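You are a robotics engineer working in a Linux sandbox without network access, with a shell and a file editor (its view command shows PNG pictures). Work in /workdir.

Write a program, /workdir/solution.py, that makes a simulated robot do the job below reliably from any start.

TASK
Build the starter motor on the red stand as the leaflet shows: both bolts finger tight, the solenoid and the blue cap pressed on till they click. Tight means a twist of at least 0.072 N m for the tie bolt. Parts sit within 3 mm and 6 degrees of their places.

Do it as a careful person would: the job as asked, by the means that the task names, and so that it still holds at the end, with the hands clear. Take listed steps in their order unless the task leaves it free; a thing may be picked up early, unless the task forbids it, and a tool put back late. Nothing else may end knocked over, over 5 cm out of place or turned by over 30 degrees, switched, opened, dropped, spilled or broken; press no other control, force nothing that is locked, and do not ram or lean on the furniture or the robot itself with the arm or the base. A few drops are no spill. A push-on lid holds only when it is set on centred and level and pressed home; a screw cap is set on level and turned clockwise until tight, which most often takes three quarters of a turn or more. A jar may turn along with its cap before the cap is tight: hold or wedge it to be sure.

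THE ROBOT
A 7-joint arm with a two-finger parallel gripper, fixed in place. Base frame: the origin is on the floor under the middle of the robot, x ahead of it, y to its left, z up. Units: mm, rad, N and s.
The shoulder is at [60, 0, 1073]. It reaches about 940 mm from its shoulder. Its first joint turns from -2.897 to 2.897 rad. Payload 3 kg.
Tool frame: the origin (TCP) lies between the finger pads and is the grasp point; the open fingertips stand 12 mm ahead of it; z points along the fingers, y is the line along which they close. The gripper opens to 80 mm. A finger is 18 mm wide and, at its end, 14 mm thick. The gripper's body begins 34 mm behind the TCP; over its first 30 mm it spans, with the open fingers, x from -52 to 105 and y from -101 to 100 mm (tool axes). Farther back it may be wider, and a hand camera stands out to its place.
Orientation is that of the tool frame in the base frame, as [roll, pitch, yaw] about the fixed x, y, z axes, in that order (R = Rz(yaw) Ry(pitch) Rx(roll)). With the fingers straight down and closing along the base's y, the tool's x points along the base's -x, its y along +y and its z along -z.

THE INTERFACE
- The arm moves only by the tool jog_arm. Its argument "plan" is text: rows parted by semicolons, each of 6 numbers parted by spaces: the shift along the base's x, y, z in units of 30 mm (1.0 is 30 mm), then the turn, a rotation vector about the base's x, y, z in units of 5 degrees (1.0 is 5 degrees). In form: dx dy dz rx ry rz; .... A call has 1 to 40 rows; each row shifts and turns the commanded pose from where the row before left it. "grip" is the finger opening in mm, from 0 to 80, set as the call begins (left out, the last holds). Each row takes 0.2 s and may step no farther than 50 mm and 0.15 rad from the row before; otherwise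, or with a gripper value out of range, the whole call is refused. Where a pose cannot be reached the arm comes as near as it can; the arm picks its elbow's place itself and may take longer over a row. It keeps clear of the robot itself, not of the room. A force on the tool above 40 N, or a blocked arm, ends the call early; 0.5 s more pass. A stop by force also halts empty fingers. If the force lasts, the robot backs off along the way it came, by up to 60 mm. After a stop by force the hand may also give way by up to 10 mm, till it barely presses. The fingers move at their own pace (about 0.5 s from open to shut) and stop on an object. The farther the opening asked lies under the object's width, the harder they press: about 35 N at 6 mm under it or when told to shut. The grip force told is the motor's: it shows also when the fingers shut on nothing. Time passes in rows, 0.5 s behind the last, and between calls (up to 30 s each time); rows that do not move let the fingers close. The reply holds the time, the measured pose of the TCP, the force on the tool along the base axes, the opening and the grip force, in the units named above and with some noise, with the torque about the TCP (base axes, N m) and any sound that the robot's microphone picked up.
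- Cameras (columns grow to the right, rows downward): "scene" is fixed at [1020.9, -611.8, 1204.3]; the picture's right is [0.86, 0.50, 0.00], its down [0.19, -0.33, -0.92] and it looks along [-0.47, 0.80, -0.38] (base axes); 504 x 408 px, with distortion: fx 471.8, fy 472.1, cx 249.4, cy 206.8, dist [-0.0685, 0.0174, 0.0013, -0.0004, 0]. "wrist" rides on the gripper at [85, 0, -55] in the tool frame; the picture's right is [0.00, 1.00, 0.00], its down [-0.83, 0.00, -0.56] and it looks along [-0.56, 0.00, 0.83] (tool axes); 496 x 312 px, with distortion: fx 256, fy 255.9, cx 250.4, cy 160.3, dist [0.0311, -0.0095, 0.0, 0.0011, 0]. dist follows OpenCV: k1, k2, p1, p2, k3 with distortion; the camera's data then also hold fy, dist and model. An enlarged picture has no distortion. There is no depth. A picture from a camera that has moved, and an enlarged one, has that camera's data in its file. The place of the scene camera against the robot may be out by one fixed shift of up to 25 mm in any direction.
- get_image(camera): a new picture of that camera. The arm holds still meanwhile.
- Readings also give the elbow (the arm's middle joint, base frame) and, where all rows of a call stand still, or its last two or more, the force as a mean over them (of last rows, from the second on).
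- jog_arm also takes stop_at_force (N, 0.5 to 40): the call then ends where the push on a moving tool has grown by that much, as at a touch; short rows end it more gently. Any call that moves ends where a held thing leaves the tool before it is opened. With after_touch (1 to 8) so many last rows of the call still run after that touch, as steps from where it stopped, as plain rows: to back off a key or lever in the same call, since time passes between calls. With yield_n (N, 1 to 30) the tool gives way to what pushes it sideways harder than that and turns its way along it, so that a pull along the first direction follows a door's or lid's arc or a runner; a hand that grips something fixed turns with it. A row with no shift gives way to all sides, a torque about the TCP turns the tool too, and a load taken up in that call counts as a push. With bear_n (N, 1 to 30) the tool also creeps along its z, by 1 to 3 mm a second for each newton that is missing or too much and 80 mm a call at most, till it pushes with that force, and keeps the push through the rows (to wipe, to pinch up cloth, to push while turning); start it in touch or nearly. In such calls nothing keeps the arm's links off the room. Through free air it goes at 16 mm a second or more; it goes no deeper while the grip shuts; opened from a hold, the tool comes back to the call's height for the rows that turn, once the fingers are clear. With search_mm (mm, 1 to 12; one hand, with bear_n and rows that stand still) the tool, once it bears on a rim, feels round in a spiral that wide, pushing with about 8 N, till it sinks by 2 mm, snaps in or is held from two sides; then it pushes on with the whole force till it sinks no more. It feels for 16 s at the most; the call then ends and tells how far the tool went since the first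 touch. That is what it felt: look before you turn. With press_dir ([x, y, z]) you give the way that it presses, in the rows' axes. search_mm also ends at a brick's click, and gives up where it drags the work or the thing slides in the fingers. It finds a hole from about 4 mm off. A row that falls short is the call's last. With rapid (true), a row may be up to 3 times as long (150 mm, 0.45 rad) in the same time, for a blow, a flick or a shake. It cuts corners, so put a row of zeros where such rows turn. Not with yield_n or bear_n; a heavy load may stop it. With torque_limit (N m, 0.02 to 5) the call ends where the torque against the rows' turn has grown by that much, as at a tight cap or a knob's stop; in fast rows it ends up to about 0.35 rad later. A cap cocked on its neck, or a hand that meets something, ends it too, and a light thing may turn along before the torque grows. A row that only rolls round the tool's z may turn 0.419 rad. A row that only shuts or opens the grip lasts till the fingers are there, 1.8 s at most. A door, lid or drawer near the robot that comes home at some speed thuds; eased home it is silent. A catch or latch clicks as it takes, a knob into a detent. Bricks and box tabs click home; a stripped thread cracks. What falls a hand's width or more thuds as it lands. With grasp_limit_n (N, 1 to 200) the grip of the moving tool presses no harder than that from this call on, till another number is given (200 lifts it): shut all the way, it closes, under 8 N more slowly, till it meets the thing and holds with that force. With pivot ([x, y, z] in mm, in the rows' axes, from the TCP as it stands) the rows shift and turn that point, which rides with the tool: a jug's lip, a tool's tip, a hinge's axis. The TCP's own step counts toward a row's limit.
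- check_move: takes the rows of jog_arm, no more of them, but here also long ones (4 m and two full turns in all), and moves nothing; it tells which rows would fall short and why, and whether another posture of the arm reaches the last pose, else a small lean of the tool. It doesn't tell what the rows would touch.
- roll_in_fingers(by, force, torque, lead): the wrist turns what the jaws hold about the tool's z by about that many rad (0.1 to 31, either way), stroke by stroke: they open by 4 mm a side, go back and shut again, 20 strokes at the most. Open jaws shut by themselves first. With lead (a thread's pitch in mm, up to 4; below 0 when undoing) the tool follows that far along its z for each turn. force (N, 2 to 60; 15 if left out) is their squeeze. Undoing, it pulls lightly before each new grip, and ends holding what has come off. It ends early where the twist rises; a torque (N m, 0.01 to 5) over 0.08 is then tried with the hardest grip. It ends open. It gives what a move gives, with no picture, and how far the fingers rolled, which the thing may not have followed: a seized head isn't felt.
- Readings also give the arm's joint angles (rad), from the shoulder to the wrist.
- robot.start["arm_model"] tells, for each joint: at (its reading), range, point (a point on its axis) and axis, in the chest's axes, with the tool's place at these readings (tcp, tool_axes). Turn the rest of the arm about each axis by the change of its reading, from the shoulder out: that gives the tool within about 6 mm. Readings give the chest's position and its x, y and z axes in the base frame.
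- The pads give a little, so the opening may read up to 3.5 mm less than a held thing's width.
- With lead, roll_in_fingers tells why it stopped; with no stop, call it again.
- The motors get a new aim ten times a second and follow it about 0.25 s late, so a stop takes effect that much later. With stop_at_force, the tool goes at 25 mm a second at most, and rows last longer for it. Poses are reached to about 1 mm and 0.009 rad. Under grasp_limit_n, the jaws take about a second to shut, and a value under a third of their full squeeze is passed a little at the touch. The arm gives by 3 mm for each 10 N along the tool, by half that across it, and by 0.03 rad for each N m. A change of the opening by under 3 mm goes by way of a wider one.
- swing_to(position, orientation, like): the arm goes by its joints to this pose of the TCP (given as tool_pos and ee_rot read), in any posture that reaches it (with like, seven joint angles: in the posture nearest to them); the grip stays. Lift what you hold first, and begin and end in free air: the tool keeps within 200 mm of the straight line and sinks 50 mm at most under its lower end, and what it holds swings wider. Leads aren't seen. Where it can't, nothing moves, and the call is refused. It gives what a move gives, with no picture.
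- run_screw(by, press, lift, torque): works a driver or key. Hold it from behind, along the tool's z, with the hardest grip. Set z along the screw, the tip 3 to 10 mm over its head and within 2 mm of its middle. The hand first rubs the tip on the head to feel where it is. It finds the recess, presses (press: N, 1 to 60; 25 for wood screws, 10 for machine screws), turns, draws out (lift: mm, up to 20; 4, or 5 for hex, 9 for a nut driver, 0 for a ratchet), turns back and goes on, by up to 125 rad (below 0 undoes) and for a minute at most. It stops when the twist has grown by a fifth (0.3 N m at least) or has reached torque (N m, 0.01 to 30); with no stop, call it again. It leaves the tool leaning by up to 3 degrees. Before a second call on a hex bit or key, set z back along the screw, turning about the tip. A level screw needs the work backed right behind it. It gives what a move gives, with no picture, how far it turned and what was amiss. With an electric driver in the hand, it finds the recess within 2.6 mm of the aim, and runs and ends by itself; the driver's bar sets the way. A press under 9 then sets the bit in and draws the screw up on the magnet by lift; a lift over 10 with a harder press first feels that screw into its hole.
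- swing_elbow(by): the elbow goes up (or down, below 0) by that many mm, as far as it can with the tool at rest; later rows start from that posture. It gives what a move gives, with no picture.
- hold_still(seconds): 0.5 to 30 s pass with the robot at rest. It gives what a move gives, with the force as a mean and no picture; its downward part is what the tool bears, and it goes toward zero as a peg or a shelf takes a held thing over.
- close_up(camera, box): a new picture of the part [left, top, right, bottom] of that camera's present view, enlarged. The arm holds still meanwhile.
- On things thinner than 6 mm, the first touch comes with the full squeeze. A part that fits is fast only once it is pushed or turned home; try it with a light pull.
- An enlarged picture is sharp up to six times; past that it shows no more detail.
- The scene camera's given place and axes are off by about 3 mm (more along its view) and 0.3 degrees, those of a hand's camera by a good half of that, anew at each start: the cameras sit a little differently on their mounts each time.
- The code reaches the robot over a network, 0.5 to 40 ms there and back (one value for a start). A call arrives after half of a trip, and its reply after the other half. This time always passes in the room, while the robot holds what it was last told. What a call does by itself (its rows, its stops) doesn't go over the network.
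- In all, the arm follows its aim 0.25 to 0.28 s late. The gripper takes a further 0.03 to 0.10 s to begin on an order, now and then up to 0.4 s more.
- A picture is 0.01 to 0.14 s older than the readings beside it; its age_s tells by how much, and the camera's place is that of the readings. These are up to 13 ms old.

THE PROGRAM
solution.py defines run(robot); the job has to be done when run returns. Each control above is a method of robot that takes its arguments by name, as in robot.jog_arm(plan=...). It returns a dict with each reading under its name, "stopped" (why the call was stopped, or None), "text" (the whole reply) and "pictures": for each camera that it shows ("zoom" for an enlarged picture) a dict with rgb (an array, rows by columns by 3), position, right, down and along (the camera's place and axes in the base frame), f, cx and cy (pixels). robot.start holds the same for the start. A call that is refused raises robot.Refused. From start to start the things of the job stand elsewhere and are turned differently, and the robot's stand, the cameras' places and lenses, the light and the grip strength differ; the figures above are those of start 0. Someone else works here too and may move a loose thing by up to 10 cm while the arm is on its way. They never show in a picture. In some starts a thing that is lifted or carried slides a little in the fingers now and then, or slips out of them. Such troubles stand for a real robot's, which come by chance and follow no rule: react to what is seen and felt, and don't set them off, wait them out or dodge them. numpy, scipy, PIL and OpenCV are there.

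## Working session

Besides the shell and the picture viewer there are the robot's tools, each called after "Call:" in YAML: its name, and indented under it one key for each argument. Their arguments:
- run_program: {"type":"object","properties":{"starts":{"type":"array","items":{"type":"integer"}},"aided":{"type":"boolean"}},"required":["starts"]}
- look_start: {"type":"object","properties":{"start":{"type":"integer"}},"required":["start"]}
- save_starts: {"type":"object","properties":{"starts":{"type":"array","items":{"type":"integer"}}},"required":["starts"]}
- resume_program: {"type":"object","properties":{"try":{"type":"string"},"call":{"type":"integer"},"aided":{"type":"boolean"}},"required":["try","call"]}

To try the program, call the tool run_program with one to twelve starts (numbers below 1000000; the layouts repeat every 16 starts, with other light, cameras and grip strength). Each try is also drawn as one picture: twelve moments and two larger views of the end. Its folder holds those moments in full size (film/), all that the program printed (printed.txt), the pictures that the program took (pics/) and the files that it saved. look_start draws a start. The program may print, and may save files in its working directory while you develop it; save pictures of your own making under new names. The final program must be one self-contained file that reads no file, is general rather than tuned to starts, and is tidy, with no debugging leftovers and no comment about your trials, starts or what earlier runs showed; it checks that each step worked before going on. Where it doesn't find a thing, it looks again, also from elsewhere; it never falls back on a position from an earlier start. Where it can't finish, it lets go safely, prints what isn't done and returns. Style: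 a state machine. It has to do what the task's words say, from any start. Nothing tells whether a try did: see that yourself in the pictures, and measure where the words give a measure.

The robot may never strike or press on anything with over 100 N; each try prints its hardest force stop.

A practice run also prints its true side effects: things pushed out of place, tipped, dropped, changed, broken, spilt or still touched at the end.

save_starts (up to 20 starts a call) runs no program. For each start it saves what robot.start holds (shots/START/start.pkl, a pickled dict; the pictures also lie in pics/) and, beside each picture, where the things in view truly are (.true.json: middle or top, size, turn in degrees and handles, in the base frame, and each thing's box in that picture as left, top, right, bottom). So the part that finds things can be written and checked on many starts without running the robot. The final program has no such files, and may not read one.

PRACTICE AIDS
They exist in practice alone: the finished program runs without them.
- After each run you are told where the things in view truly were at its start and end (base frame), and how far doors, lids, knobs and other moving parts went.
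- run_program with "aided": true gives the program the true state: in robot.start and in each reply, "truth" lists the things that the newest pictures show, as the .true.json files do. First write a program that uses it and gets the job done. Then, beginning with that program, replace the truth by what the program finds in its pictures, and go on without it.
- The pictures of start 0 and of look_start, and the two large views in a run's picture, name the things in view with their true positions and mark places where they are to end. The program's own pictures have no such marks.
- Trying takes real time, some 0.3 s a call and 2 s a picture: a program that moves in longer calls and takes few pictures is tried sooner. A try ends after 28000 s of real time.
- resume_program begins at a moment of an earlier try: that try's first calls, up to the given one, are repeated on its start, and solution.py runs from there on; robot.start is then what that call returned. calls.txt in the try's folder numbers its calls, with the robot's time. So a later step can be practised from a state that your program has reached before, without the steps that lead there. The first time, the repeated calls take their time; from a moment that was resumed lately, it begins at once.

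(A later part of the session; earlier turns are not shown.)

```bash
cd /workdir; cat src/a_geometry.py src/b_parts.py
```

```text
"""Builds the starter motor on the red stand, as a state machine.

The parts are known by their shapes. Their outlines are fitted to the edges in the hand
camera's pictures: on the bench, in the fingers and once more on the motor.
Units are mm, N and s; angles are in degrees unless a name or comment says rad.
A pose is a 4 x 4 matrix in the base frame.
"""
import copy
import heapq
import itertools
from collections import Counter, defaultdict
from dataclasses import dataclass, field, replace
from functools import cache, cached_property, partial
from operator import itemgetter

import cv2
import numpy as np
from numpy.lib.stride_tricks import sliding_window_view
from scipy import linalg, ndimage
from scipy.interpolate import interp1d
from scipy.spatial import ConvexHull
from scipy.spatial.transform import Rotation


# ---------------------------------------------------------------------------- geometry

def shift(x=0.0, y=0.0, z=0.0):
    pose = np.eye(4)
    pose[:3, 3] = x, y, z
    return pose


def turn(axis, degrees):
    i, j = {'x': (1, 2), 'y': (2, 0), 'z': (0, 1)}[axis]
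    cos, sin = np.cos(np.radians(degrees)), np.sin(np.radians(degrees))
    pose = np.eye(4)
    pose[i, i], pose[i, j], pose[j, i], pose[j, j] = cos, -sin, sin, cos
    return pose


def twist(six):
    """The pose given by a shift and a rotation vector (rad)."""
    pose = shift(*six[:3])
    pose[:3, :3] = Rotation.from_rotvec(six[3:]).as_matrix()
    return pose


inv = np.linalg.inv
norm = np.linalg.norm


def unit(vectors):
    return vectors / (norm(vectors, axis=-1, keepdims=True) + 1e-12)


def apply(pose, points):
    return np.asarray(points, float) @ pose[:3, :3].T + pose[:3, 3]


def yaw_of(pose):
    return np.degrees(np.arctan2(pose[1, 0], pose[0, 0]))


def lean_of(pose):
    return np.degrees(np.arccos(np.clip(pose[2, 2], -1, 1)))


def wrap(degrees, period=360):
    return (degrees + period / 2) % period - period / 2


def rotation_between(start, end):
    return Rotation.from_matrix(end[:3, :3] @ start[:3, :3].T).as_rotvec()


def line_points(start, end, gap):
    """Points along a line, each followed by the line's direction."""
    start, end = np.asarray(start, float), np.asarray(end, float)
    length = norm(end - start)
    count = max(1, round(length / gap))
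    points = start + (end - start) * ((np.arange(count) + 0.5) / count)[:, None]
    return np.hstack([points, np.tile((end - start) / length, (count, 1))])


def circle(radius, z):
    a = np.arange(16) * np.pi / 8
    return np.c_[radius * np.cos(a), radius * np.sin(a), z + 0 * a]


FAR = 350   # from here on, the camera does not show teeth and coils


class Lathe:
    """A solid of revolution about an upright axis, given by its (radius, height) section."""
    CELL = 0.1

    def __init__(self, *section, at=(0, 0)):
        self.section, self.at = np.array(section, float), np.array(at, float)
        self.radius, self.top = self.section.max(0)
        self.foot = self.section[:, 1].min()

    @cached_property
    def filled(self):
        corners = np.round((self.section - (0, self.foot)) / self.CELL).astype(np.int32) + (0, 1)
        cells = np.zeros(corners.max(0)[::-1] + 2, np.uint8)
        return cv2.erode(cv2.fillPoly(cells, [corners], 1), np.ones((3, 3))) > 0

    def contains(self, points):
        rows = (points[..., 2] - self.foot) / self.CELL + 1.5
        columns = np.hypot(points[..., 0] - self.at[0], points[..., 1] - self.at[1]) / self.CELL
        height, width = self.filled.shape
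        return self.filled[np.clip(rows, 0, height - 1).astype(int),
                           np.minimum(columns + 0.5, width - 1).astype(int)]

    @cached_property
    def drums(self):
        """The cylinders (radius, foot, top) that make up the solid, with its hollows filled."""
        radii, heights = self.section.T
        widest = {(heights[radii >= r].min(), heights[radii >= r].max()): r for r in sorted(radii)}
        return [(r, foot, top) for (foot, top), r in widest.items()]

    def distance(self, points):
        radii, heights = norm(points[..., :2] - self.at, axis=-1), points[..., 2]
        return np.min([np.max([radii - r, foot - heights, heights - top], 0) for r, foot, top in self.drums], 0)

    def profile(self):
        """Points (radius, height) that bound the solid."""
        return np.array([(r, z) for r, *ends in self.drums for z in ends])

    def hulls(self):
        """Sets of points whose convex hulls make up the solid."""
        return [np.vstack([circle(r, foot), circle(r, top)]) + (*self.at, 0) for r, foot, top in self.drums]

    def edges(self, eye, gap):
        found = []
        bearing = np.arctan2(*(eye[:2] - self.at)[::-1])
        distance = norm(eye[:2] - self.at)
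        for (r, z), (next_r, next_z) in zip(self.section, np.roll(self.section, -1, 0)):
            if r == 0:
                continue
            a = np.linspace(0, 2 * np.pi, max(16, round(2 * np.pi * r / gap)), endpoint=False)
            cos, sin, zero = np.cos(a), np.sin(a), 0 * a
            found.append(np.c_[r * cos, r * sin, z + zero, -sin, cos, zero])
            if r == next_r and distance > r:
                for side in (-1, 1):
                    a = bearing + side * np.arccos(r / distance)
                    x, y = r * np.cos(a), r * np.sin(a)
                    found.append(line_points((x, y, z), (x, y, next_z), gap))
        return np.vstack(found) + (*self.at, 0, 0, 0, 0)


class Cog(Lathe):
    """A spur gear with a bore."""

    def __init__(self, teeth, bore, root, tip, height):
        super().__init__((bore, 0), (root + 0.1, 0), (root + 0.1, height), (bore, height))
        self.radius, self.bore, self.blank = tip, rod(bore, 0, height), rod(tip - 0.4, 0, height)
        self.drums = [(tip, 0, height)]
        a = (np.arange(teeth)[:, None] + (-0.35, -0.12, 0.12, 0.35)).ravel() * 2 * np.pi / teeth
        self.corners = np.c_[np.cos(a), np.sin(a)] * np.tile((root, tip, tip, root), teeth)[:, None]

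    def edges(self, eye, gap):
        found = [self.bore.edges(eye, gap)]
        if norm(eye) > FAR:
            return np.vstack([*found, self.blank.edges(eye, gap)])
        for a, b in zip(self.corners, np.roll(self.corners, -1, 0)):
            found += [line_points((*a, z), (*b, z), gap) for z in (self.foot, self.top)]
            if a @ eye[:2] > 0.86 * self.radius * norm(eye[:2]):
                found.append(line_points((*a, self.foot), (*a, self.top), gap))
        return np.vstack(found)


class Coil(Lathe):
    """A right-handed helical spring."""

    def __init__(self, radius, wire, turns, height):
        super().__init__((radius - wire, 0), (radius + wire, 0), (radius + wire, height), (radius - wire, height))
        self.middle, self.wire, self.turns = radius, wire, turns
        self.lead = (height - 2 * wire) / (2 * np.pi * turns)   # per rad

    def contains(self, points):
        x, y, z = np.moveaxis(points, -1, 0)
        above = wrap(z - self.wire - self.lead * np.arctan2(y, x), 2 * np.pi * self.lead)
        return (np.hypot(np.hypot(x, y) - self.middle, above) < self.wire - 0.05) & (0 < z) & (z < self.top)

    def edges(self, eye, gap):
        if norm(eye) > FAR:
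            return super().edges(eye, gap)
        a = np.arange(0, 2 * np.pi * self.turns, gap / self.middle)
        points = np.c_[self.middle * np.cos(a), self.middle * np.sin(a), self.wire + self.lead * a]
        along = unit(np.c_[-points[:, 1], points[:, 0], self.lead + 0 * a])
        aside = self.wire * unit(np.cross(along, eye - points))
        return np.vstack([np.c_[points + side * aside, along] for side in (-1, 1)])


class Prism:
    """An upright solid on a convex polygon whose corners run anticlockwise."""
    at = np.zeros(2)

    def __init__(self, corners, foot, top):
        self.corners, self.foot, self.top = np.array(corners, float), foot, top
        sides = np.roll(self.corners, -1, 0) - self.corners
        self.normals = sides[:, ::-1] * (1, -1) / norm(sides, axis=1)[:, None]
        self.offsets = (self.normals * self.corners).sum(1)

    def profile(self):
        return np.array([(norm(self.corners, axis=1).max(), z) for z in (self.foot, self.top)])

    def contains(self, points):
        return self.distance(points) < -0.1

    def distance(self, points):
        beside = (points[..., :2] @ self.normals.T - self.offsets).max(-1)
        return np.maximum(beside, np.maximum(self.foot - points[..., 2], points[..., 2] - self.top))

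    def hulls(self):
        return [np.array([(*corner, z) for corner in self.corners for z in (self.foot, self.top)])]

    def edges(self, eye, gap):
        found = []
        for a, b in zip(self.corners, np.roll(self.corners, -1, 0)):
            found += [line_points((*a, z), (*b, z), gap) for z in (self.foot, self.top)]
            found.append(line_points((*a, self.foot), (*a, self.top), gap))
        return np.vstack(found)


def box(x0, x1, y0, y1, foot, top, yaw=0):
    corners = np.array([(x0, y0), (x1, y0), (x1, y1), (x0, y1)])
    return Prism(corners @ turn('z', yaw)[:2, :2].T, foot, top)


def hexagon(across_flats, foot, top, at=(0, 0), yaw=0):
    a = np.radians(yaw + np.arange(0, 360, 60))
    return Prism(np.c_[np.cos(a), np.sin(a)] * across_flats / np.sqrt(3) + at, foot, top)


def rod(radius, foot, top, at=(0, 0)):
    return Lathe((0, foot), (radius, foot), (radius, top), (0, top), at=at)


RAY_STEPS = np.r_[0.4, 0.8, np.arange(1.5, 30, 1.0), np.arange(30, 130, 2.5)]


def hidden(solids, points, eye):
    """Which of the points the solids hide from the eye (all in one frame)."""
    rays = (eye - points) / norm(eye - points, axis=1)[:, None]
    samples = points[:, None] + rays[:, None] * RAY_STEPS[:, None]
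    result = np.zeros(len(points), bool)
    for solid in solids:
        level = (solid.foot < samples[..., 2]) & (samples[..., 2] < solid.top) & ~result[:, None]
        result[np.nonzero(level)[0][solid.contains(samples[level])]] = True
    return result


def outline(solids, eye, gap, screens=()):
    """The points of the solids' edges that the eye sees, and the edges' directions there.

    screens lists other things that may hide them, as (solids, pose in the solids' frame).
    """
    edges = np.vstack([solid.edges(eye, gap) for solid in solids])
    for others, pose in ((solids, np.eye(4)), *screens):
        back = inv(pose)
        edges = edges[~hidden(others, apply(back, edges[:, :3]), apply(back, eye))]
    return edges[:, :3], edges[:, 3:]


# ---------------------------------------------------------------------------- the things

BENCH_HEIGHT = 740      # nominal; the stand's fit gives the true height
SOLENOID_X = 56
LUG_Y = 37
BOLT_PITCH = 1.0
LEAFLET_SLOPE = 2.0
TOOLBOX_HEIGHT = 200
PINS = [tuple(apply(turn('z', a), (14.3, 0, 0))[:2]) for a in (90, 210, 330)]

# The stand's frame: on the bench under the motor's axis, x towards the solenoid.
STAND = [
    Lathe((19.4, 50), (31, 50), (31, 72), (26, 72), (26, 75.8), (24.8, 77), (21.5, 77), (19.4, 74.9)),
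    Lathe((11.4, 54.4), (23, 54.4), (23, 72), (15, 72), (15, 75.9), (14, 77), (12.6, 77), (11.4, 75.7),
          at=(SOLENOID_X, 0)),
    *[Lathe((3.3, 50), (8.2, 50), (8.2, 72), (5.6, 72), (3.3, 69.7), at=(0, y)) for y in (-LUG_Y, LUG_Y)],
    box(-48.3, 91, -54.2, 54.2, 44, 49.8)]
STAND_MARKS = [((31, 72), (26, 75), (19.4, 75)), ((23, 72), (15, 75), (11.4, 76))]     # circles on the two seats
STAND_FOOT = box(-63.2, 106, -68, 68, 0, 6)
STAND_SCREWS = [hexagon(7.6, z, z + 3, (21.4 + i * x, j * y), 30)
                for x, y, z in ((60.8, 45.6, 50), (76.7, 60, 6)) for i in (-1, 1) for j in (-1, 1)]

# The wooden block's frame: on the bench under the armature's hole.
BOLT_HOLES = (54, 102)
SPARE_HOLE = (0, -66)
BLOCK = [box(-38, 131.8, -96, 27, 0, 52), box(-13.8, 13.8, -80, -52.4, 51.9, 52.1),
         box(53, 67, -73, -59, 51.9, 52.1), rod(3, 52, 64, (102, -66))]

STEEL, BRASS, CREAM = (-0.1, -0.12), (-0.02, 0.24), (-0.04, 0.01)
COPPER, RED, BLUE = (0.16, 0.04), (0.5, -0.05), (-0.48, -0.6)


@dataclass
class Band:
    """A stretch of a part that the fingers can grip."""
    width: float
    low: float
    high: float
    drop: float = 0         # held here, the part has to be let go this far above its place


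@dataclass(eq=False)
class Kind:
    """A kind of part. Its frame lies on its axis, at its foot."""
    name: str
    solids: list
    bands: list             # the first is for a standing part
    hue: tuple              # against that of the bench
    entry: float            # this far above its place it begins to engage
    period: float = 0       # it looks the same again after this turn; 0 if it is round
    notch: float = 3        # a turn that just shows
    reversible: bool = False    # it looks the same upside down
    keyed: bool = False     # the leaflet shows how it is to be turned
    flats: tuple = ()       # directions along which the fingers must close
    marks: tuple = ()       # circles (radius, height) by which it is told from afar
    rests_at: float = 0     # the height of its foot while it waits in the wooden block

    @property
    def height(self):
        return max(solid.top for solid in self.solids)

    @cached_property
    def profile(self):
        """Points (radius, height) that bound the part as it spins."""
        return np.vstack([solid.profile() + (norm(solid.at), 0) for solid in self.solids])

    @property
    def radius(self):
        return self.profile[:, 0].max()

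    @property
    def size(self):
        return np.hypot(self.height, 2 * self.radius)

    @property
    def slack(self):
        """By how much a first, rough match of its outline may be off."""
        return 1 + self.size / 60

    @property
    def yaws(self):
        return np.arange(0, self.period or 1, self.notch)

    @property
    def spin(self):
        """How far (rad) a fit may turn it about its axis."""
        return np.radians(self.notch) * bool(self.period)

    @cached_property
    def flesh(self):
        """Points that fill the part."""
        grid = np.mgrid[-45:46:1.5, -45:46:1.5, 0.5:self.height].reshape(3, -1).T
        return grid[np.any([solid.contains(grid) for solid in self.solids], 0)]

    def distance(self, points):
        return min(solid.distance(points).min() for solid in self.solids)

    @cached_property
    def rests(self):
        """The poses in which it can come to rest on a level floor, with its middle over the origin."""
        centre = self.flesh.mean(0)
        # Pins prop it up in pairs, along a line that lies half as far out as they do.
        side = np.vstack([solid.profile() + (norm(solid.at) / 2, 0) for solid in self.solids])
        hull, found = ConvexHull(np.vstack([side, side * (-1, 1)])), []
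        for ends, (outward, upward, offset) in zip(hull.points[hull.simplices], hull.equations):
            pose = shift(z=-offset) @ turn('y', np.degrees(np.arctan2(outward, -upward)))
            pose[0, 3] = -pose[0, 2] * self.height / 2
            first, last = sorted(apply(pose, np.insert(ends, 1, 0, axis=1))[:, 0])
            if outward > -1e-6 and first < apply(pose, centre)[0] < last and last - first > 0.15 * self.height:
                found.append(pose)
        return [pose for pose in found if not self.reversible or lean_of(pose) < 170]


PINION = Kind(
    'pinion drive',
    [Lathe((0, 18), (18.9, 18), (18.9, 35.8), (17.4, 37.4), (12, 37.4), (12, 59.9), (7.8, 59.9),
           (6.4, 58.3), (6.4, 20), (0, 20)), rod(12, 0, 18.1)],
    bands=[Band(24, 48.5, 60), Band(38, 16, 30)], hue=STEEL, entry=47, marks=((12, 60), (7.2, 59), (18.9, 35)))
CARRIER = Kind(
    'planet carrier',
    [Lathe((0, 0), (5.1, 0), (6, 1.1), (6, 46.1), (20.9, 46.1), (20.9, 53.3), (20.2, 54), (0, 54)),
     *[Lathe((0, 54), (3, 54), (3, 63.8), (1.9, 64.9), (0, 64.9), at=pin) for pin in PINS]],
    bands=[Band(42, 37.5, 53.3), Band(12, 2, 40)], hue=STEEL, entry=47, period=120, keyed=True, marks=((20.9, 53),))
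PLANET = Kind(
    'planet gear', [Cog(16, 3.3, 7.85, 9.3, 12)],
    bands=[Band(18.5, 2, 12)], hue=BRASS, entry=11, period=22.5, reversible=True,
    marks=((8.6, 12), (8.8, 2), (3.3, 12)))
RING = Kind(
    'ring gear',
    [Lathe((23.8, 0), (30, 0), (30, 39.8), (25.8, 39.8), (25.8, 43.4), (24.9, 44.9), (23.8, 44.9))],
    bands=[Band(60, 22, 40), Band(60, 4, 22)], hue=CREAM, entry=38, marks=((30, 40), (23.8, 45), (25.8, 41)))
DISC = Kind(
    'bearing disc',
    [Lathe((5.6, 0), (23.3, 0), (23.3, 2), (11, 2), (11, 13), (6.9, 13), (5.6, 11.5))],
    bands=[Band(22, 7.8, 13), Band(46.6, -3, 7)], hue=BRASS, entry=7, marks=((23.3, 2), (11, 13), (6.2, 12)))
ARMATURE = Kind(
    'armature',
    [Lathe((0, 30.3), (20.9, 30.3), (20.9, 66), (12, 75), (12, 92), (4, 92), (4, 108), (3, 109), (0, 109)),
     rod(5, 0, 30.4)],
    bands=[Band(24, 77.5, 92), Band(42, 38, 66)], hue=COPPER, entry=25,
    marks=((20.9, 66), (12, 92), (3.7, 108)), rests_at=27)
YOKE = Kind(
    'field yoke',
    [Lathe((21.9, 0), (29.9, 0), (29.9, 39.2), (29.9, 45.2), (29.9, 67.8), (27.3, 67.8), (26.3, 66.8),
           (26.3, 63), (21.9, 63))],
    bands=[Band(60, 54, 68), Band(60, 6, 44)], hue=STEEL, entry=62, marks=((29.9, 68), (26.6, 67), (21.9, 63)))
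BRUSHES = Kind(
    'brush ring',
    [Lathe((12.55, 0.2), (25.85, 0.2), (25.85, 2.9), (12.55, 2.9)),
     *[box(14.5, 23.5, -5, 5, 3, 16, yaw) for yaw in (45, 135, 225, 315)]],
    bands=[Band(47, 6.5, 16), Band(51.7, -3, 8)], hue=COPPER, entry=16, period=90, keyed=True,
    flats=(45, 135), marks=((25.9, 2), (12.5, 3)))
BRACKET = Kind(
    'rear bracket',
    [Lathe((4.25, 13), (26.5, 13), (26.5, 0), (30, 0), (30, 16.3), (28.5, 18), (11, 18),
           (11, 27.8), (10, 29), (4.25, 29)),
     *[Lathe((3.4, 11.4), (7.8, 11.4), (7.8, 17.7), (4.7, 17.7), (3.4, 16.4), at=(0, y))
       for y in (-LUG_Y, LUG_Y)]],
    bands=[Band(22, 19.3, 28), Band(60, 1, 16)], hue=STEEL, entry=28, period=180, keyed=True,
    flats=tuple(np.arange(0, 180, 22.5)), marks=((30, 16), (10.7, 28), (4.3, 29)))
BOLT = Kind(
    'tie bolt',
    [rod(6, 136, 137.1), hexagon(10, 137, 146, yaw=30), rod(2.45, 14, 136.2), rod(2.7, 0, 14.5)],
    bands=[Band(10, 138, 146), Band(5, 110, 136, 21), Band(5, 60, 100, 75)], hue=BRASS, entry=137, period=60,
    flats=(0, 60, 120), marks=((6, 136), (5.3, 146)), rests_at=5)
BOLT_HEAD = replace(BOLT, name='bolt head', solids=BOLT.solids[:2])
CORE = Kind(
    'solenoid core',
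    [Lathe((0, 0), (10.2, 0), (11, 0.8), (11, 7.5), (11, 10.4), (11, 42.5), (9.7, 44), (3, 44), (3, 54.7),
           (1.9, 56), (0, 56))],
    bands=[Band(22, 26, 42.5), Band(22, -4, 20)], hue=STEEL, entry=23, marks=((10.8, 43), (3, 55), (11, 1)))
SPRING = Kind(
    'return spring', [Coil(5.05, 0.65, 6, 20)],
    bands=[Band(12, 2, 20)], hue=RED, entry=12, period=360, notch=20, reversible=True,
    marks=((5.8, 20), (5.8, 10), (5.8, 1)), rests_at=52)
CAN = Kind(
    'solenoid can',
    [Lathe((0, 0), (21.9, 0), (21.9, 56.6), (20.9, 57.1), (20.9, 67.3), (18.8, 69.7), (0, 69.7)),
     *[solid for y in (-11, 11) for solid in (
         Lathe((0, 73.7), (3.7, 73.7), (3.7, 81.3), (3.1, 82.2), (0, 82.2), at=(0, y)),
         hexagon(11.3, 69.7, 73.7, (0, y), 90))]],
    bands=[Band(44, 37, 56), Band(44, 0, 26)], hue=STEEL, entry=48, period=180, keyed=True,
    flats=tuple(range(0, 180, 18)), marks=((20.8, 67), (21.9, 56), (21.9, 0)))
CAP = Kind(
    'blue cap', [Lathe((0, 10), (11.3, 10), (11.3, 0), (13.4, 0), (13.4, 12.8), (12.5, 14), (0, 14))],
    bands=[Band(27, 2, 13)], hue=BLUE, entry=11, marks=((13.2, 13.5),))
KINDS = (PINION, CARRIER, PLANET, RING, DISC, ARMATURE, YOKE, BRUSHES, BRACKET, BOLT, CORE, SPRING, CAN, CAP)


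@dataclass(eq=False)
class Thing:
    kind: Kind
    pose: np.ndarray
    score: float = 0.0
    parked: int = 0                                 # how often it has been put down on the way
    balked: list = field(default_factory=list)      # poses in which the hand did not get to it

    @property
    def middle(self):
        return apply(self.pose, (0, 0, self.kind.height / 2))

    @property
    def neck(self):
        """The thing's frame, raised to where it is gripped."""
        return self.pose @ shift(z=self.kind.bands[0].low + 4)

    @property
    def stands(self):
        return lean_of(self.pose) < 8

    @property
    def uphill(self):
        """The direction, about its own axis, of the side that is uppermost."""
        return np.degrees(np.arctan2(self.pose[2, 1], self.pose[2, 0]))

    def hulls(self):
        return [apply(self.pose, hull) for solid in self.kind.solids for hull in solid.hulls()]

    def skin(self):
        """Points on the thing's outside and along its axis."""
        return np.vstack([*self.hulls(), apply(self.pose, np.linspace(0, (0, 0, self.kind.height), 15))])

    @property
    def top(self):
        return self.skin()[:, 2].max()

    def bounds(self, margin):
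        """Points around the thing, that far off it."""
        ends = self.kind.profile[:, 1].min() - margin / 2, self.kind.height + margin / 2
        return apply(self.pose, np.vstack([circle(self.kind.radius + margin, z) for z in ends]))


@dataclass
class Step:
    kind: Kind
    seat: tuple             # where the part's foot belongs, in the stand's frame
    fastening: str = ''
    proud: float = 0        # it rests this much higher before it is fastened


LEAFLET = [
    Step(PINION, (0, 0, 30)), Step(CARRIER, (0, 0, 44)), *[Step(PLANET, (*pin, 98)) for pin in PINS],
    Step(RING, (0, 0, 72)), Step(DISC, (0, 0, 110)), Step(ARMATURE, (0, 0, 98)), Step(YOKE, (0, 0, 112)),
    Step(BRUSHES, (0, 0, 175)), Step(BRACKET, (0, 0, 180)),
    *[Step(BOLT, (0, y, 61.7), 'screw', 6) for y in (LUG_Y, -LUG_Y)],
    Step(CORE, (SOLENOID_X, 0, 54.4)), Step(SPRING, (SOLENOID_X, 0, 98.4)),
    Step(CAN, (SOLENOID_X, 0, 72), 'press'), Step(CAP, (0, 0, 199), 'press')]
```

```bash
cd /workdir; cat src/c_vision.py
```

```text
# ---------------------------------------------------------------------------- pictures

def sample(image, pixels):
    flat = pixels.reshape(-1, 2).astype(np.float32)
    padded = np.vstack([flat, np.zeros((1024 - len(flat) % 1024, 2), np.float32)])
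    values = cv2.remap(image, padded.reshape(-1, 1024, 2), None, cv2.INTER_LINEAR,
                       borderMode=cv2.BORDER_REPLICATE)
    return values.reshape(len(padded), -1)[:len(flat)].reshape(pixels.shape[:-1] + image.shape[2:])


def peaks(image, count, apart):
    """The values and pixels of an image's highest peaks."""
    image, found = image.copy(), []
    for _ in range(count):
        _, value, _, pixel = cv2.minMaxLoc(image)
        found.append((value, pixel))
        cv2.circle(image, pixel, apart, -1, -1)
    return found


def edge_field(tones):
    """Per pixel: the edge's strength (0 to 1) times the cos and sin of twice its normal's angle."""
    gx = cv2.Sobel(tones, cv2.CV_32F, 1, 0, scale=1 / 8)
    gy = cv2.Sobel(tones, cv2.CV_32F, 0, 1, scale=1 / 8)
    mean = np.full(3, 1 / 3, np.float32)
    cos, sin = (gx * gx - gy * gy) @ mean, (2 * gx * gy) @ mean
    return np.dstack([cos, sin]) / (np.hypot(cos, sin)[..., None] + 0.02 ** 2)


def doubled(directions):
    """The cos and sin of twice the angles of these unit vectors."""
    x, y = np.moveaxis(directions, -1, 0)
    return np.stack([x * x - y * y, 2 * x * y], -1)


COMPASS = circle(1, 0)[::2, :2].T   # eight directions of an edge, doubled


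class Picture:
    """An enlarged picture with its camera's pose; mount corrects that pose."""

    def __init__(self, data, mount=np.eye(4), screens=()):
        self.rgb, self.f = data['rgb'], data['f']
        self.middle = np.array([data['cx'], data['cy']])
        self.told = shift(*data['position'])
        axes = np.column_stack([data['right'], data['down'], data['along']])
        self.told[:3, :3] = Rotation.from_matrix(axes).as_matrix()
        self.pose = self.told @ mount
        self.screens = list(screens)

    @property
    def eye(self):
        return self.pose[:3, 3]

    def pixels(self, in_camera):
        return self.middle + self.f * in_camera[..., :2] / np.maximum(in_camera[..., 2:], 1)

    def project(self, points):
        return self.pixels(apply(inv(self.pose), points))

    def on_level(self, pixels, z):
        """Where the pixels' rays meet the level plane at height z."""
        flat = (np.asarray(pixels, float) - self.middle) / self.f
        rays = flat @ self.pose[:3, :2].T + self.pose[:3, 2]
        return self.eye + rays * (z - self.eye[2]) / np.minimum(rays[..., 2:], -0.05)

    def holds(self, pixels, margin=3):
        limit = np.array(self.rgb.shape[1::-1]) - 1 - margin
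        return ((pixels > margin) & (pixels < limit)).all(-1)

    @property
    def scale(self):
        """Pixels per mm on the bench."""
        return self.f / (self.eye[2] - BENCH_HEIGHT)

    def scale_at(self, points):
        return self.f / np.maximum((points - self.eye) @ self.pose[:3, 2], 1)

    @cached_property
    def tones(self):
        """Logarithmic colours, in which an edge is as plain in the shade as in the light."""
        return np.log(cv2.GaussianBlur(self.rgb.astype(np.float32), (0, 0), 0.9) + 25)

    @cached_property
    def edges(self):
        return edge_field(self.tones)

    @property
    def hues(self):
        """Per pixel: how much redder than green it is, and how much greener than blue."""
        return self.tones[..., :2] - self.tones[..., 1:]

    def mask(self, shapes):
        """The pixels that show the convex hulls of these sets of points."""
        mask = np.zeros(self.rgb.shape[:2], np.uint8)
        for points in shapes:
            if (self.scale_at(points) < self.f).all():
                cv2.fillConvexPoly(mask, cv2.convexHull(self.project(points).astype(np.int32)), 1)
        return mask

    def keep_new_edges(self, earlier, level, known):
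        """Wipes out the edges that an earlier picture from here shows too, and those of known shapes."""
        pixels = np.dstack(np.indices(self.rgb.shape[:2])[::-1])
        there = earlier.project(self.on_level(pixels, level))
        new, old = (np.sqrt(strength / (1 - strength))
                    for strength in (norm(self.edges, axis=2), sample(norm(earlier.edges, axis=2), there)))
        old[(self.mask(known) > 0) | ~earlier.holds(there)] = 100
        gain = new - cv2.dilate(old, np.ones((5, 5)))
        self.edges = self.edges * np.clip(1.5 * gain - 0.4, 0, 1)[..., None]

    def wipe_known_edges(self):
        """Wipes out the edges of the things that are known to be in view."""
        known = np.zeros((*self.rgb.shape[:2], 8), np.uint8)
        for solids, pose in self.screens:
            _, pixels, normals = self.outline(solids, pose, 1)
            columns, rows = pixels.round().astype(int).T
            known[rows, columns] |= doubled(normals) @ COMPASS > 0.6
        known = cv2.dilate(known, np.ones((3 + 2 * int(self.scale),) * 2))
        self.edges = self.edges * (1 - np.take_along_axis(known, (self.edges @ COMPASS).argmax(2)[..., None], 2))

    def outline(self, solids, pose, gap, whole=False):
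        """The points of a thing's edges, their pixels and normals; if whole, also those out of sight."""
        back = inv(pose)
        screens = [(others, back @ where) for others, where in self.screens if not whole]
        points, directions = outline(solids, apply(back, self.eye), gap, screens)
        pixels = self.project(apply(pose, points))
        along = self.project(apply(pose, points + 0.1 * directions)) - pixels
        lengths = norm(along, axis=1) + 1e-9
        normals = along[:, ::-1] * (1, -1) / lengths[:, None]
        shares = lengths / (0.1 * self.scale_at(apply(pose, points)).max(initial=0.1))
        keep = (np.diff(np.floor(np.cumsum(shares)), prepend=0) > 0) & (self.holds(pixels) | whole)
        return points[keep], pixels[keep], normals[keep]

    def agreement(self, pixels, normals, blur=0):
        """How well the picture's edges run across the normals at these pixels (-1 to 1)."""
        edges = cv2.GaussianBlur(self.edges, (0, 0), blur) if blur else self.edges
        return (sample(edges, pixels) * doubled(normals)).sum(-1)

    def nearest_edges(self, pixels, normals, reach):
        """The way along each normal to the likeliest edge (pixels), and that edge's weight."""
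        steps = np.arange(-np.ceil(reach) - 2.5, np.ceil(reach) + 3)
        tones = sample(self.tones, pixels[:, None] + normals[:, None] * steps[:, None])
        slope = np.sqrt((np.diff(tones, axis=1) ** 2).mean(2))
        before, here, after = slope[:, :-2], slope[:, 1:-1], slope[:, 2:]
        offsets = steps[1:-2] + 0.5
        merit = np.sqrt(here) * ((here >= before) & (here > after)) * np.exp(-(offsets / reach) ** 2)
        best = np.arange(len(pixels)), merit.argmax(1)
        before, here, after = before[best], here[best], after[best]
        fraction = 0.5 * (after - before) / np.maximum(2 * here - before - after, 1e-6)
        weights = here ** 2 / (here ** 2 + 0.025 ** 2) * (merit[best] > 0)
        return offsets[best[1]] + np.clip(fraction, -1, 1), weights


def edge_equations(picture, solids, pose, reach, gap):
    """Normal equations for the twist of a thing, in its own frame, that lays it on the edges."""
    points, pixels, normals = picture.outline(solids, pose, gap)
    if len(points) < 10:
        return np.zeros((6, 6)), np.zeros(6)
    scale = picture.scale_at(apply(pose, points)).mean()
    reach = max(reach * scale, 1.2)
    offsets, weights = picture.nearest_edges(pixels, normals, reach)
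    weights = weights / (1 + (offsets / (0.7 * reach)) ** 2) ** 2
    nudges = np.diag([1e-2] * 3 + [1e-4] * 3)
    rates = np.column_stack([
        ((picture.project(apply(pose @ twist(nudge), points)) - pixels) * normals).sum(1) / nudge.sum()
        for nudge in nudges])
    return rates.T @ (rates * weights[:, None]) / 20, rates.T @ (offsets * weights) / 20


def fit(pictures, solids, pose, freedom, gap=0.8, reaches=(1.2, 0.8, 0.5, 0.35, 0.25), about=None):
    """Refines a pose. freedom: how far it may be off, as a twist in the frame about, or its own."""
    stiffness = 1 / (np.array(freedom, float) ** 2 + 1e-12)
    link = np.eye(6) if about is None else twist_map(inv(pose) @ about)
    moved = np.zeros(6)
    for reach in reaches:
        a, b = map(sum, zip(*(edge_equations(picture, solids, pose, reach, gap) for picture in pictures)))
        step = np.linalg.solve(link.T @ a @ link + np.diag(stiffness), link.T @ b - stiffness * moved)
        moved += step
        pose = pose @ twist(link @ step)
    return pose


def likeness(pictures, solids, pose, gap=0.8):
    """The share of a thing's outline that the pictures show at this pose."""
    marks = np.concatenate([p.agreement(*p.outline(solids, pose, gap)[1:]) for p in pictures])
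    return marks.sum() / (len(marks) + 10)


def least_likeness(pictures, solids, pose):
    """The likeness of the edges in the direction that shows worst, which no straight edge can feign."""
    shares, counts = [], []
    for picture in pictures:
        _, pixels, normals = picture.outline(solids, pose, 0.8)
        lacking = max(0.4 * len(picture.outline(solids, pose, 0.8, whole=True)[0]) - len(pixels), 10)
        shown = normals.T * picture.agreement(pixels, normals) @ normals
        shares.append(linalg.eigvalsh(shown, normals.T @ normals + lacking / 2 * np.eye(2))[0])
        counts.append(len(pixels) + 10)
    return np.average(shares, weights=counts)


LEVEL = np.eye(3)[:2]


def best_shift(pictures, solids, pose, span, axes=LEVEL, gap=1.5):
    """The best pose on a grid of shifts along two axes, and before it its score."""
    steps = np.linspace(-span, span, max(21, int(span)) if span > 3 else 9 if span else 1)
    shifts = np.array(list(itertools.product(steps, steps))) @ axes
    total, count = np.zeros(len(shifts)), 10
    for picture in pictures:
        points, _, normals = picture.outline(solids, pose, gap)
        blur = picture.scale_at(pose[:3, 3]) * span / len(steps)
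        pixels = picture.project(apply(pose, points) + shifts[:, None])
        total, count = total + picture.agreement(pixels, normals, blur).sum(1), count + len(points)
    return total.max() / count, shift(*shifts[total.argmax()]) @ pose


def best_of(scored):
    return max(scored, key=lambda option: option[0])


def search(pictures, solids, pose, span, yaws=(0,), axes=LEVEL, gap=1.5):
    """The best pose on a grid of shifts and of turns about the thing's own axis."""
    return best_of(best_shift(pictures, solids, pose @ turn('z', yaw), span, axes, gap) for yaw in yaws)[1]


def find_near(pictures, kind, pose, span, gap=0.8):
    """The part of this kind that stands within span of the pose, however it is turned."""
    yaws = kind.yaws
    angular = kind.period and not kind.keyed and gap < 1
    body = kind.solids[:1] if kind.keyed else kind.solids[:2]
    pose = search(pictures, body, pose, span, yaws[::2] if angular else (0,), gap=2 * gap)
    if span > 5:
        pose = search(pictures, body, pose, span / 5, gap=2 * gap)
    if kind.keyed or angular:
        pose = search(pictures[:2], kind.solids, pose, 0.6 * (gap < 1), yaws[::1 + (gap > 1)], gap=3 * gap)
    pose = fit(pictures, kind.solids, pose, (2, 2, 0, 0, 0, kind.spin), gap, (0.7, 0.4, 0.25))
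    return Thing(kind, pose, likeness(pictures, kind.solids, pose, gap))


def refit(pictures, kind, pose, span=1.6):
    """The part of this kind that stands about as the pose says."""
    yaws = np.arange(-12, 13, 2) if kind.keyed else kind.yaws
    part = Thing(kind, search(pictures, kind.solids, pose, span, yaws))
    lean = 0.01 * (kind is not BOLT_HEAD)
    part.pose = fit(pictures, kind.solids, part.pose, (1, 1, 1, lean, lean, kind.spin), about=part.neck)
    part.score = likeness(pictures, kind.solids, part.pose)
    return part


def likeliest(things):
    return max(things, key=lambda thing: thing.score)


class Matcher:
    """Tells how well a picture shows an outline, to within some slack, at many places at once."""
    BORDER = 120

    def __init__(self, picture, slack):
        self.picture, self.slack, self.cell = picture, slack, picture.scale * slack / 1.5
        shown = np.maximum(2 * picture.edges @ COMPASS - norm(picture.edges, axis=2, keepdims=True), 0) ** 2
        shown = cv2.dilate(shown.astype(np.float32), np.ones((round(1.5 * self.cell) | 1,) * 2))
        shown = cv2.resize(cv2.GaussianBlur(shown, (0, 0), 0.7 * self.cell), None, fx=1 / self.cell, fy=1 / self.cell)
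        self.size = np.array(shown.shape[1::-1])
        self.shown = np.pad(np.moveaxis(shown, 2, 0), [(0,), (self.BORDER,), (self.BORDER,)])

    def scores(self, solids, attitudes, places):
        """For each attitude of the solids: their scores at all the places."""
        picture, centre = self.picture, places.mean(0)
        cells = np.clip((picture.project(places) + 0.5) / self.cell - 0.5, -20, self.size + 20)
        first = np.floor(cells.min(0)).astype(int)
        windows = sliding_window_view(self.shown, (cells - first).max(0).astype(int)[::-1] + 2, (1, 2))
        for attitude in attitudes:
            _, pixels, normals = picture.outline(solids, shift(*centre) @ attitude, max(self.slack, 1.2), whole=True)
            corners = ((pixels - picture.project(centre)) / self.cell).round().astype(int) + first + self.BORDER
            columns, rows = np.clip(corners, 0, np.array(windows.shape[2:0:-1]) - 1).T
            total = windows[(doubled(normals) @ COMPASS).argmax(1), rows, columns].sum(0)
            yield sample(total, cells - first) / (len(rows) + 1)


def leanings(most, step):
    """Turns that lean an upright axis by up to so much, all round."""
    for lean in np.linspace(0, most, 2 * round(most / 2 / step) + 1):
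        for yaw in np.linspace(0, 360, max(1, round(360 * np.sin(np.radians(lean)) / step)), False):
            yield turn('z', yaw) @ turn('y', lean)


def cube(centre, span, gap):
    return centre + np.mgrid[-span:span:gap, -span:span:gap, -span:span:gap].reshape(3, -1).T


def best_matches(matchers, kind, turns, places):
    """For each turn of a part: the part with its middle at the place that suits best. The best come first."""
    attitudes = [turned @ shift(z=-kind.height / 2) for turned in turns]
    body, found = kind.solids[:1] if kind.keyed else kind.solids, []
    for attitude, *scores in zip(attitudes, *(matcher.scores(body, attitudes, places) for matcher in matchers)):
        found.append(Thing(kind, shift(*places[sum(scores).argmax()]) @ attitude, sum(scores).max()))
    return sorted(found, key=lambda thing: -thing.score)


def find_fallen(pictures, kind, places, possible):
    """The likeliest poses of a part that has its middle near one of the places, however it lies or leans."""
    step, rough, fine = np.clip(700 / kind.size, 9, 20), [], []
    matchers = [Matcher(picture, kind.slack) for picture in pictures]
    for thing in best_matches(matchers, kind, leanings(90 if kind.reversible else 180, step), places):
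        if len(rough) < 10 and possible(thing) and not any(
                norm(thing.middle - other.middle) < kind.size / 8 and lean_of(inv(other.pose) @ thing.pose) < 1.8 * step
                for other in rough):
            rough.append(thing)
    matchers = [Matcher(picture, kind.slack / 3) for picture in pictures]
    for thing in rough:
        turns = [shift(*-thing.pose[:3, 3]) @ thing.pose @ turned for turned in leanings(1.1 * step, step / 3.3)]
        near = cube(thing.middle, 1.7 * kind.slack, kind.slack / 4)
        fine += itertools.islice(filter(possible, best_matches(matchers, kind, turns, near)), 1)
    swing = min(0.15, 8 / kind.height)
    for thing in sorted(fine, key=lambda thing: -thing.score)[:4]:
        pose = search(pictures, kind.solids, thing.pose, 1.5, kind.yaws, gap=2)
        pose = fit(pictures, kind.solids, pose, (3, 3, 3, swing, swing, 2 * kind.spin), 1.2,
                   about=pose @ shift(z=kind.height / 2))
        yield Thing(kind, pose, least_likeness(pictures, kind.solids, pose))


def brass_spots(pictures, bench_hue):
    """Places at which two of the pictures show brass, no larger than a bolt's head."""
    rays = []
    for picture in pictures:
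        brass = np.clip((picture.hues - bench_hue) @ (-0.5, 1), 0, 0.4)
        size = 3.5 * picture.scale
        spots = cv2.GaussianBlur(brass, (0, 0), size) - 1.5 * cv2.GaussianBlur(brass, (0, 0), 3 * size)
        rays.append([(picture.eye, unit(picture.on_level(pixel, 0) - picture.eye))
                     for value, pixel in peaks(spots, 4, int(4 * size)) if value > 0.02])
    for first, second in itertools.combinations(rays, 2):
        for (eye, ray), (other_eye, other_ray) in itertools.product(first, second):
            near, far = np.linalg.lstsq(np.c_[ray, -other_ray], other_eye - eye, rcond=None)[0]
            ends = eye + near * ray, other_eye + far * other_ray
            if norm(ends[0] - ends[1]) < 6 and ends[0][2] > BENCH_HEIGHT - 10:
                yield np.mean(ends, 0)


def bolt_at(pictures, head, relief):
    """The bolt whose head is at this place, whichever way it points."""
    yaws, leans = np.radians(np.mgrid[0:360:1.5, 0:170:1.5])
    axes = np.dstack([np.cos(yaws) * np.sin(leans), np.sin(yaws) * np.sin(leans), np.cos(leans)])
    shafts, scores = head - axes[:, :, None] * np.arange(12, 142, 8)[:, None], 0
    for picture in pictures:
        pixels = picture.project(shafts)
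        normals = unit(pixels[:, :, -1:] - pixels[:, :, :1])[..., ::-1] * (1, -1)
        aside = normals * picture.scale_at(shafts)[..., None] * BOLT.solids[2].radius
        for side in (pixels - aside, pixels + aside):
            scores = scores + (picture.agreement(side, normals, picture.scale_at(head)) * picture.holds(side)).mean(2)
    borne = (relief.gap(shafts, 0).min(2) < 12) & (shafts[:, :, -1, 2] > relief.floor - 3)
    found = []
    for _, (lean, yaw) in peaks((scores + 1) * borne, 4, 3):
        frame = shift(*head) @ turn('z', 1.5 * yaw) @ turn('y', 1.5 * lean)
        pose = search(pictures, BOLT.solids, frame @ shift(z=-141), 1.5, BOLT.yaws[::3])
        pose = fit(pictures, BOLT.solids, pose, (1, 1, 1, 0.02, 0.02, 0.1), 1.2, (1.5, 1, 0.7, 0.4), frame)
        found.append(Thing(BOLT, pose, likeness(pictures, BOLT.solids, pose)))
    return likeliest(found)


def find_in_hand(pictures, part, hand):
    """The pose of a part in the fingers, in which it may have spun, slid down, swung or cocked."""
    kind, up, across = part.kind, np.array([0.0, 0.0, 1.0]), hand[:3, 1]
    yaws = np.arange(-12, 13, 3) if kind.period and kind is not CAN else (0,)
    if kind is BOLT:
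        yaws = np.arange(-30, 30, 6)
    spin = 0.03 * bool(kind.period)
    pose = search(pictures, kind.solids, shift(z=-5) @ part.pose, 7, yaws, np.array([up, 0.2 * across]))
    pose = fit(pictures, kind.solids, pose, (0.5, 0.5, 0.5, 0.01, 0.01, spin), about=shift(*hand[:3, 3]))
    found = [(likeness(pictures, kind.solids, pose), pose)]
    if found[0][0] < 0.42 or norm((pose - part.pose)[:3, 3]) > 3:
        moves = [shift(z=-slid) @ hand @ turn('y', tilt)
                 for tilt in np.arange(-60, 60, min(4, 150 / kind.height)) for slid in (2, 19)]
        moves += [hand @ turn('x', roll) for roll in np.arange(-13.5, 14, 1.5) if kind is not BOLT]
        axes = np.array([up, 0.6 * np.cross(across, up)])
        guesses = [best_shift(pictures, kind.solids, move @ inv(hand) @ part.pose, 9, axes) for move in moves]
        for _, pose in heapq.nlargest(4, guesses, key=itemgetter(0)):
            pose = search(pictures, kind.solids, pose, 0, yaws)
            pose = fit(pictures, kind.solids, pose, (1, 1, 1, 0.02, 0.04, 0.02), about=hand)
            swing, aside = lean_of(inv(part.pose) @ pose), norm((pose @ inv(part.pose) @ hand - hand)[:2, 3])
            doubt = 0.05 + 0.006 * min(swing, 30) + 0.04 * max(aside - swing / 2, 0)
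            found.append((likeness(pictures, kind.solids, pose) - doubt, pose))
    return best_of(found)[1]


def find_tip(pictures, held):
    """The pose of a bolt in the hand, swung about the pads till its shaft ends where the pictures show it to."""
    pads, shaft = shift(z=PAD_MIDDLE), BOLT.solids[2:]

    def shown(pose):
        return sum((picture.agreement(*picture.outline(shaft, pose, 0.3)[1:], 1) - 0.2).sum() for picture in pictures)

    for axis, span, step in (('x', 1, 0.03), ('y', 7, 0.08)):
        held = max((pads @ turn(axis, tilt) @ inv(pads) @ held for tilt in np.arange(-span, span, step)), key=shown)
    return held


def twist_map(pose):
    """The matrix that carries a small twist from a frame into the frame that pose is given in."""
    axes, origin = pose[:3, :3], pose[:3, 3]
    return np.block([[axes, np.cross(origin, axes.T).T], [np.zeros((3, 3)), axes]])


def fit_mount(pictures, solids, pose):
    """Fits an upright thing together with the way in which the camera sits on the hand."""
    stiffness = 1 / np.array([20, 20, 20, 1e-6, 1e-6, 0.1, 3, 3, 3, 0.005, 0.005, 0.005]) ** 2
    moved = np.zeros(12)
    for span in (10, 3, 0, 0, 0):
        matrix, vector = np.diag(stiffness), -stiffness * moved
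        for picture in pictures:
            own = pose
            if span:
                own = search([picture], solids, pose, span, axes=picture.pose[:3, :2].T, gap=3)
                own = fit([picture], solids, own, (3, 3, 3, 0, 0, 0.03), 2, (1.2, 0.7, 0.4))
            a, b = edge_equations(picture, solids, own, 0.3, 1.2)
            apart = inv(pose) @ own
            b = b + a @ np.r_[apart[:3, 3], rotation_between(np.eye(4), apart)]
            link = np.hstack([np.eye(6), -twist_map(inv(pose) @ picture.pose)])
            matrix, vector = matrix + link.T @ a @ link, vector + link.T @ b
        step = np.linalg.solve(matrix, vector)
        moved += step
        pose = pose @ twist(step[:6])
        for picture in pictures:
            picture.pose = picture.pose @ twist(step[6:])
    return pose, inv(pictures[0].told) @ pictures[0].pose


class Chart:
    """A level grid of 1 mm cells on which pictures are laid."""

    def __init__(self, frame, x_range, y_range):
        self.frame = frame @ shift(x_range[0], y_range[0])
        self.size = np.array([np.ptp(x_range), np.ptp(y_range)])

    def lay(self, picture, image):
        """The image as it falls on the grid: the patch, its valid cells and its first cell."""
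        height, width = image.shape[:2]
        corners = np.array([(0, 0), (width, 0), (width, height), (0, height)], float)
        cells = apply(inv(self.frame), picture.on_level(corners, self.frame[2, 3]))[:, :2]
        low, high = (np.clip(v, -150, self.size + 150).astype(int) for v in (cells.min(0), cells.max(0)))
        lens = np.array([[picture.f, 0, picture.middle[0]], [0, picture.f, picture.middle[1]], [0, 0, 1]])
        warp = lens @ (inv(picture.pose) @ self.frame @ shift(*low))[:3, [0, 1, 3]]
        patch, valid = (cv2.warpPerspective(source, warp, tuple(np.maximum(high - low, 8)), borderMode=border,
                                            flags=cv2.INTER_LINEAR | cv2.WARP_INVERSE_MAP)
                        for source, border in ((image, cv2.BORDER_REPLICATE),
                                               (np.ones((height, width), np.float32), cv2.BORDER_CONSTANT)))
        return patch, valid, low

    def paste(self, patch, first, scale=1.0):
        return cv2.warpAffine(patch, np.c_[np.eye(2) * scale, first], tuple(self.size))

    def circle_scores(self, pictures, circle_sets):
        """For each set of circles (radius, height): how plainly it shows around each cell."""
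        sums = np.zeros((len(circle_sets), 2, *self.size[::-1]), np.float32)
        for picture in pictures:
            tones, valid, low = self.lay(picture, picture.tones)
            edges = edge_field(tones) * valid[..., None]
            eye = apply(inv(self.frame), picture.eye)
            for (total, seen), circles in zip(sums, circle_sets):
                for radius, height in circles:
                    scale = 1 - height / eye[2]
                    half = int(radius / scale) + 3
                    spots = np.arange(-half, half + 1) + 1j * np.arange(-half, half + 1)[:, None]
                    ring = np.exp(-(abs(spots) - radius / scale) ** 2)
                    ring = ring / ring.sum() * np.exp(2j * np.angle(spots))
                    score = cv2.filter2D(edges[..., 0], -1, ring.real) + cv2.filter2D(edges[..., 1], -1, ring.imag)
                    weight = cv2.blur(valid, ring.shape, borderType=cv2.BORDER_CONSTANT) ** 4
                    first = eye[:2] + (low - eye[:2]) * scale
                    total += self.paste(score * weight, first, scale)
                    seen += self.paste(weight, first, scale)
        return [total / (seen + 0.3 * len(circles)) for (total, seen), circles in zip(sums, circle_sets)]

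    def peaks(self, score, count, apart=14):
        """The poses of the highest peaks, with their scores."""
        return [(value, self.frame @ shift(*cell)) for value, cell in peaks(score, count, apart)]


def red_patches(picture):
    """Places within reach, at the stand's height, where the picture shows red; the largest first."""
    redness = picture.hues @ (1, -1.2)
    mask = (redness > np.median(redness) + 0.25).astype(np.uint8)
    _, _, stats, middles = cv2.connectedComponentsWithStats(cv2.morphologyEx(mask, cv2.MORPH_CLOSE, np.ones((5, 5))))
    places = picture.on_level(middles[1:], BENCH_HEIGHT + 35)
    areas = stats[1:, cv2.CC_STAT_AREA] / picture.scale_at(places) ** 2
    return [places[i] for i in np.argsort(-areas)
            if 2000 < areas[i] < 35000 and 300 < norm((places[i] - SHOULDER)[:2]) < 820]
```

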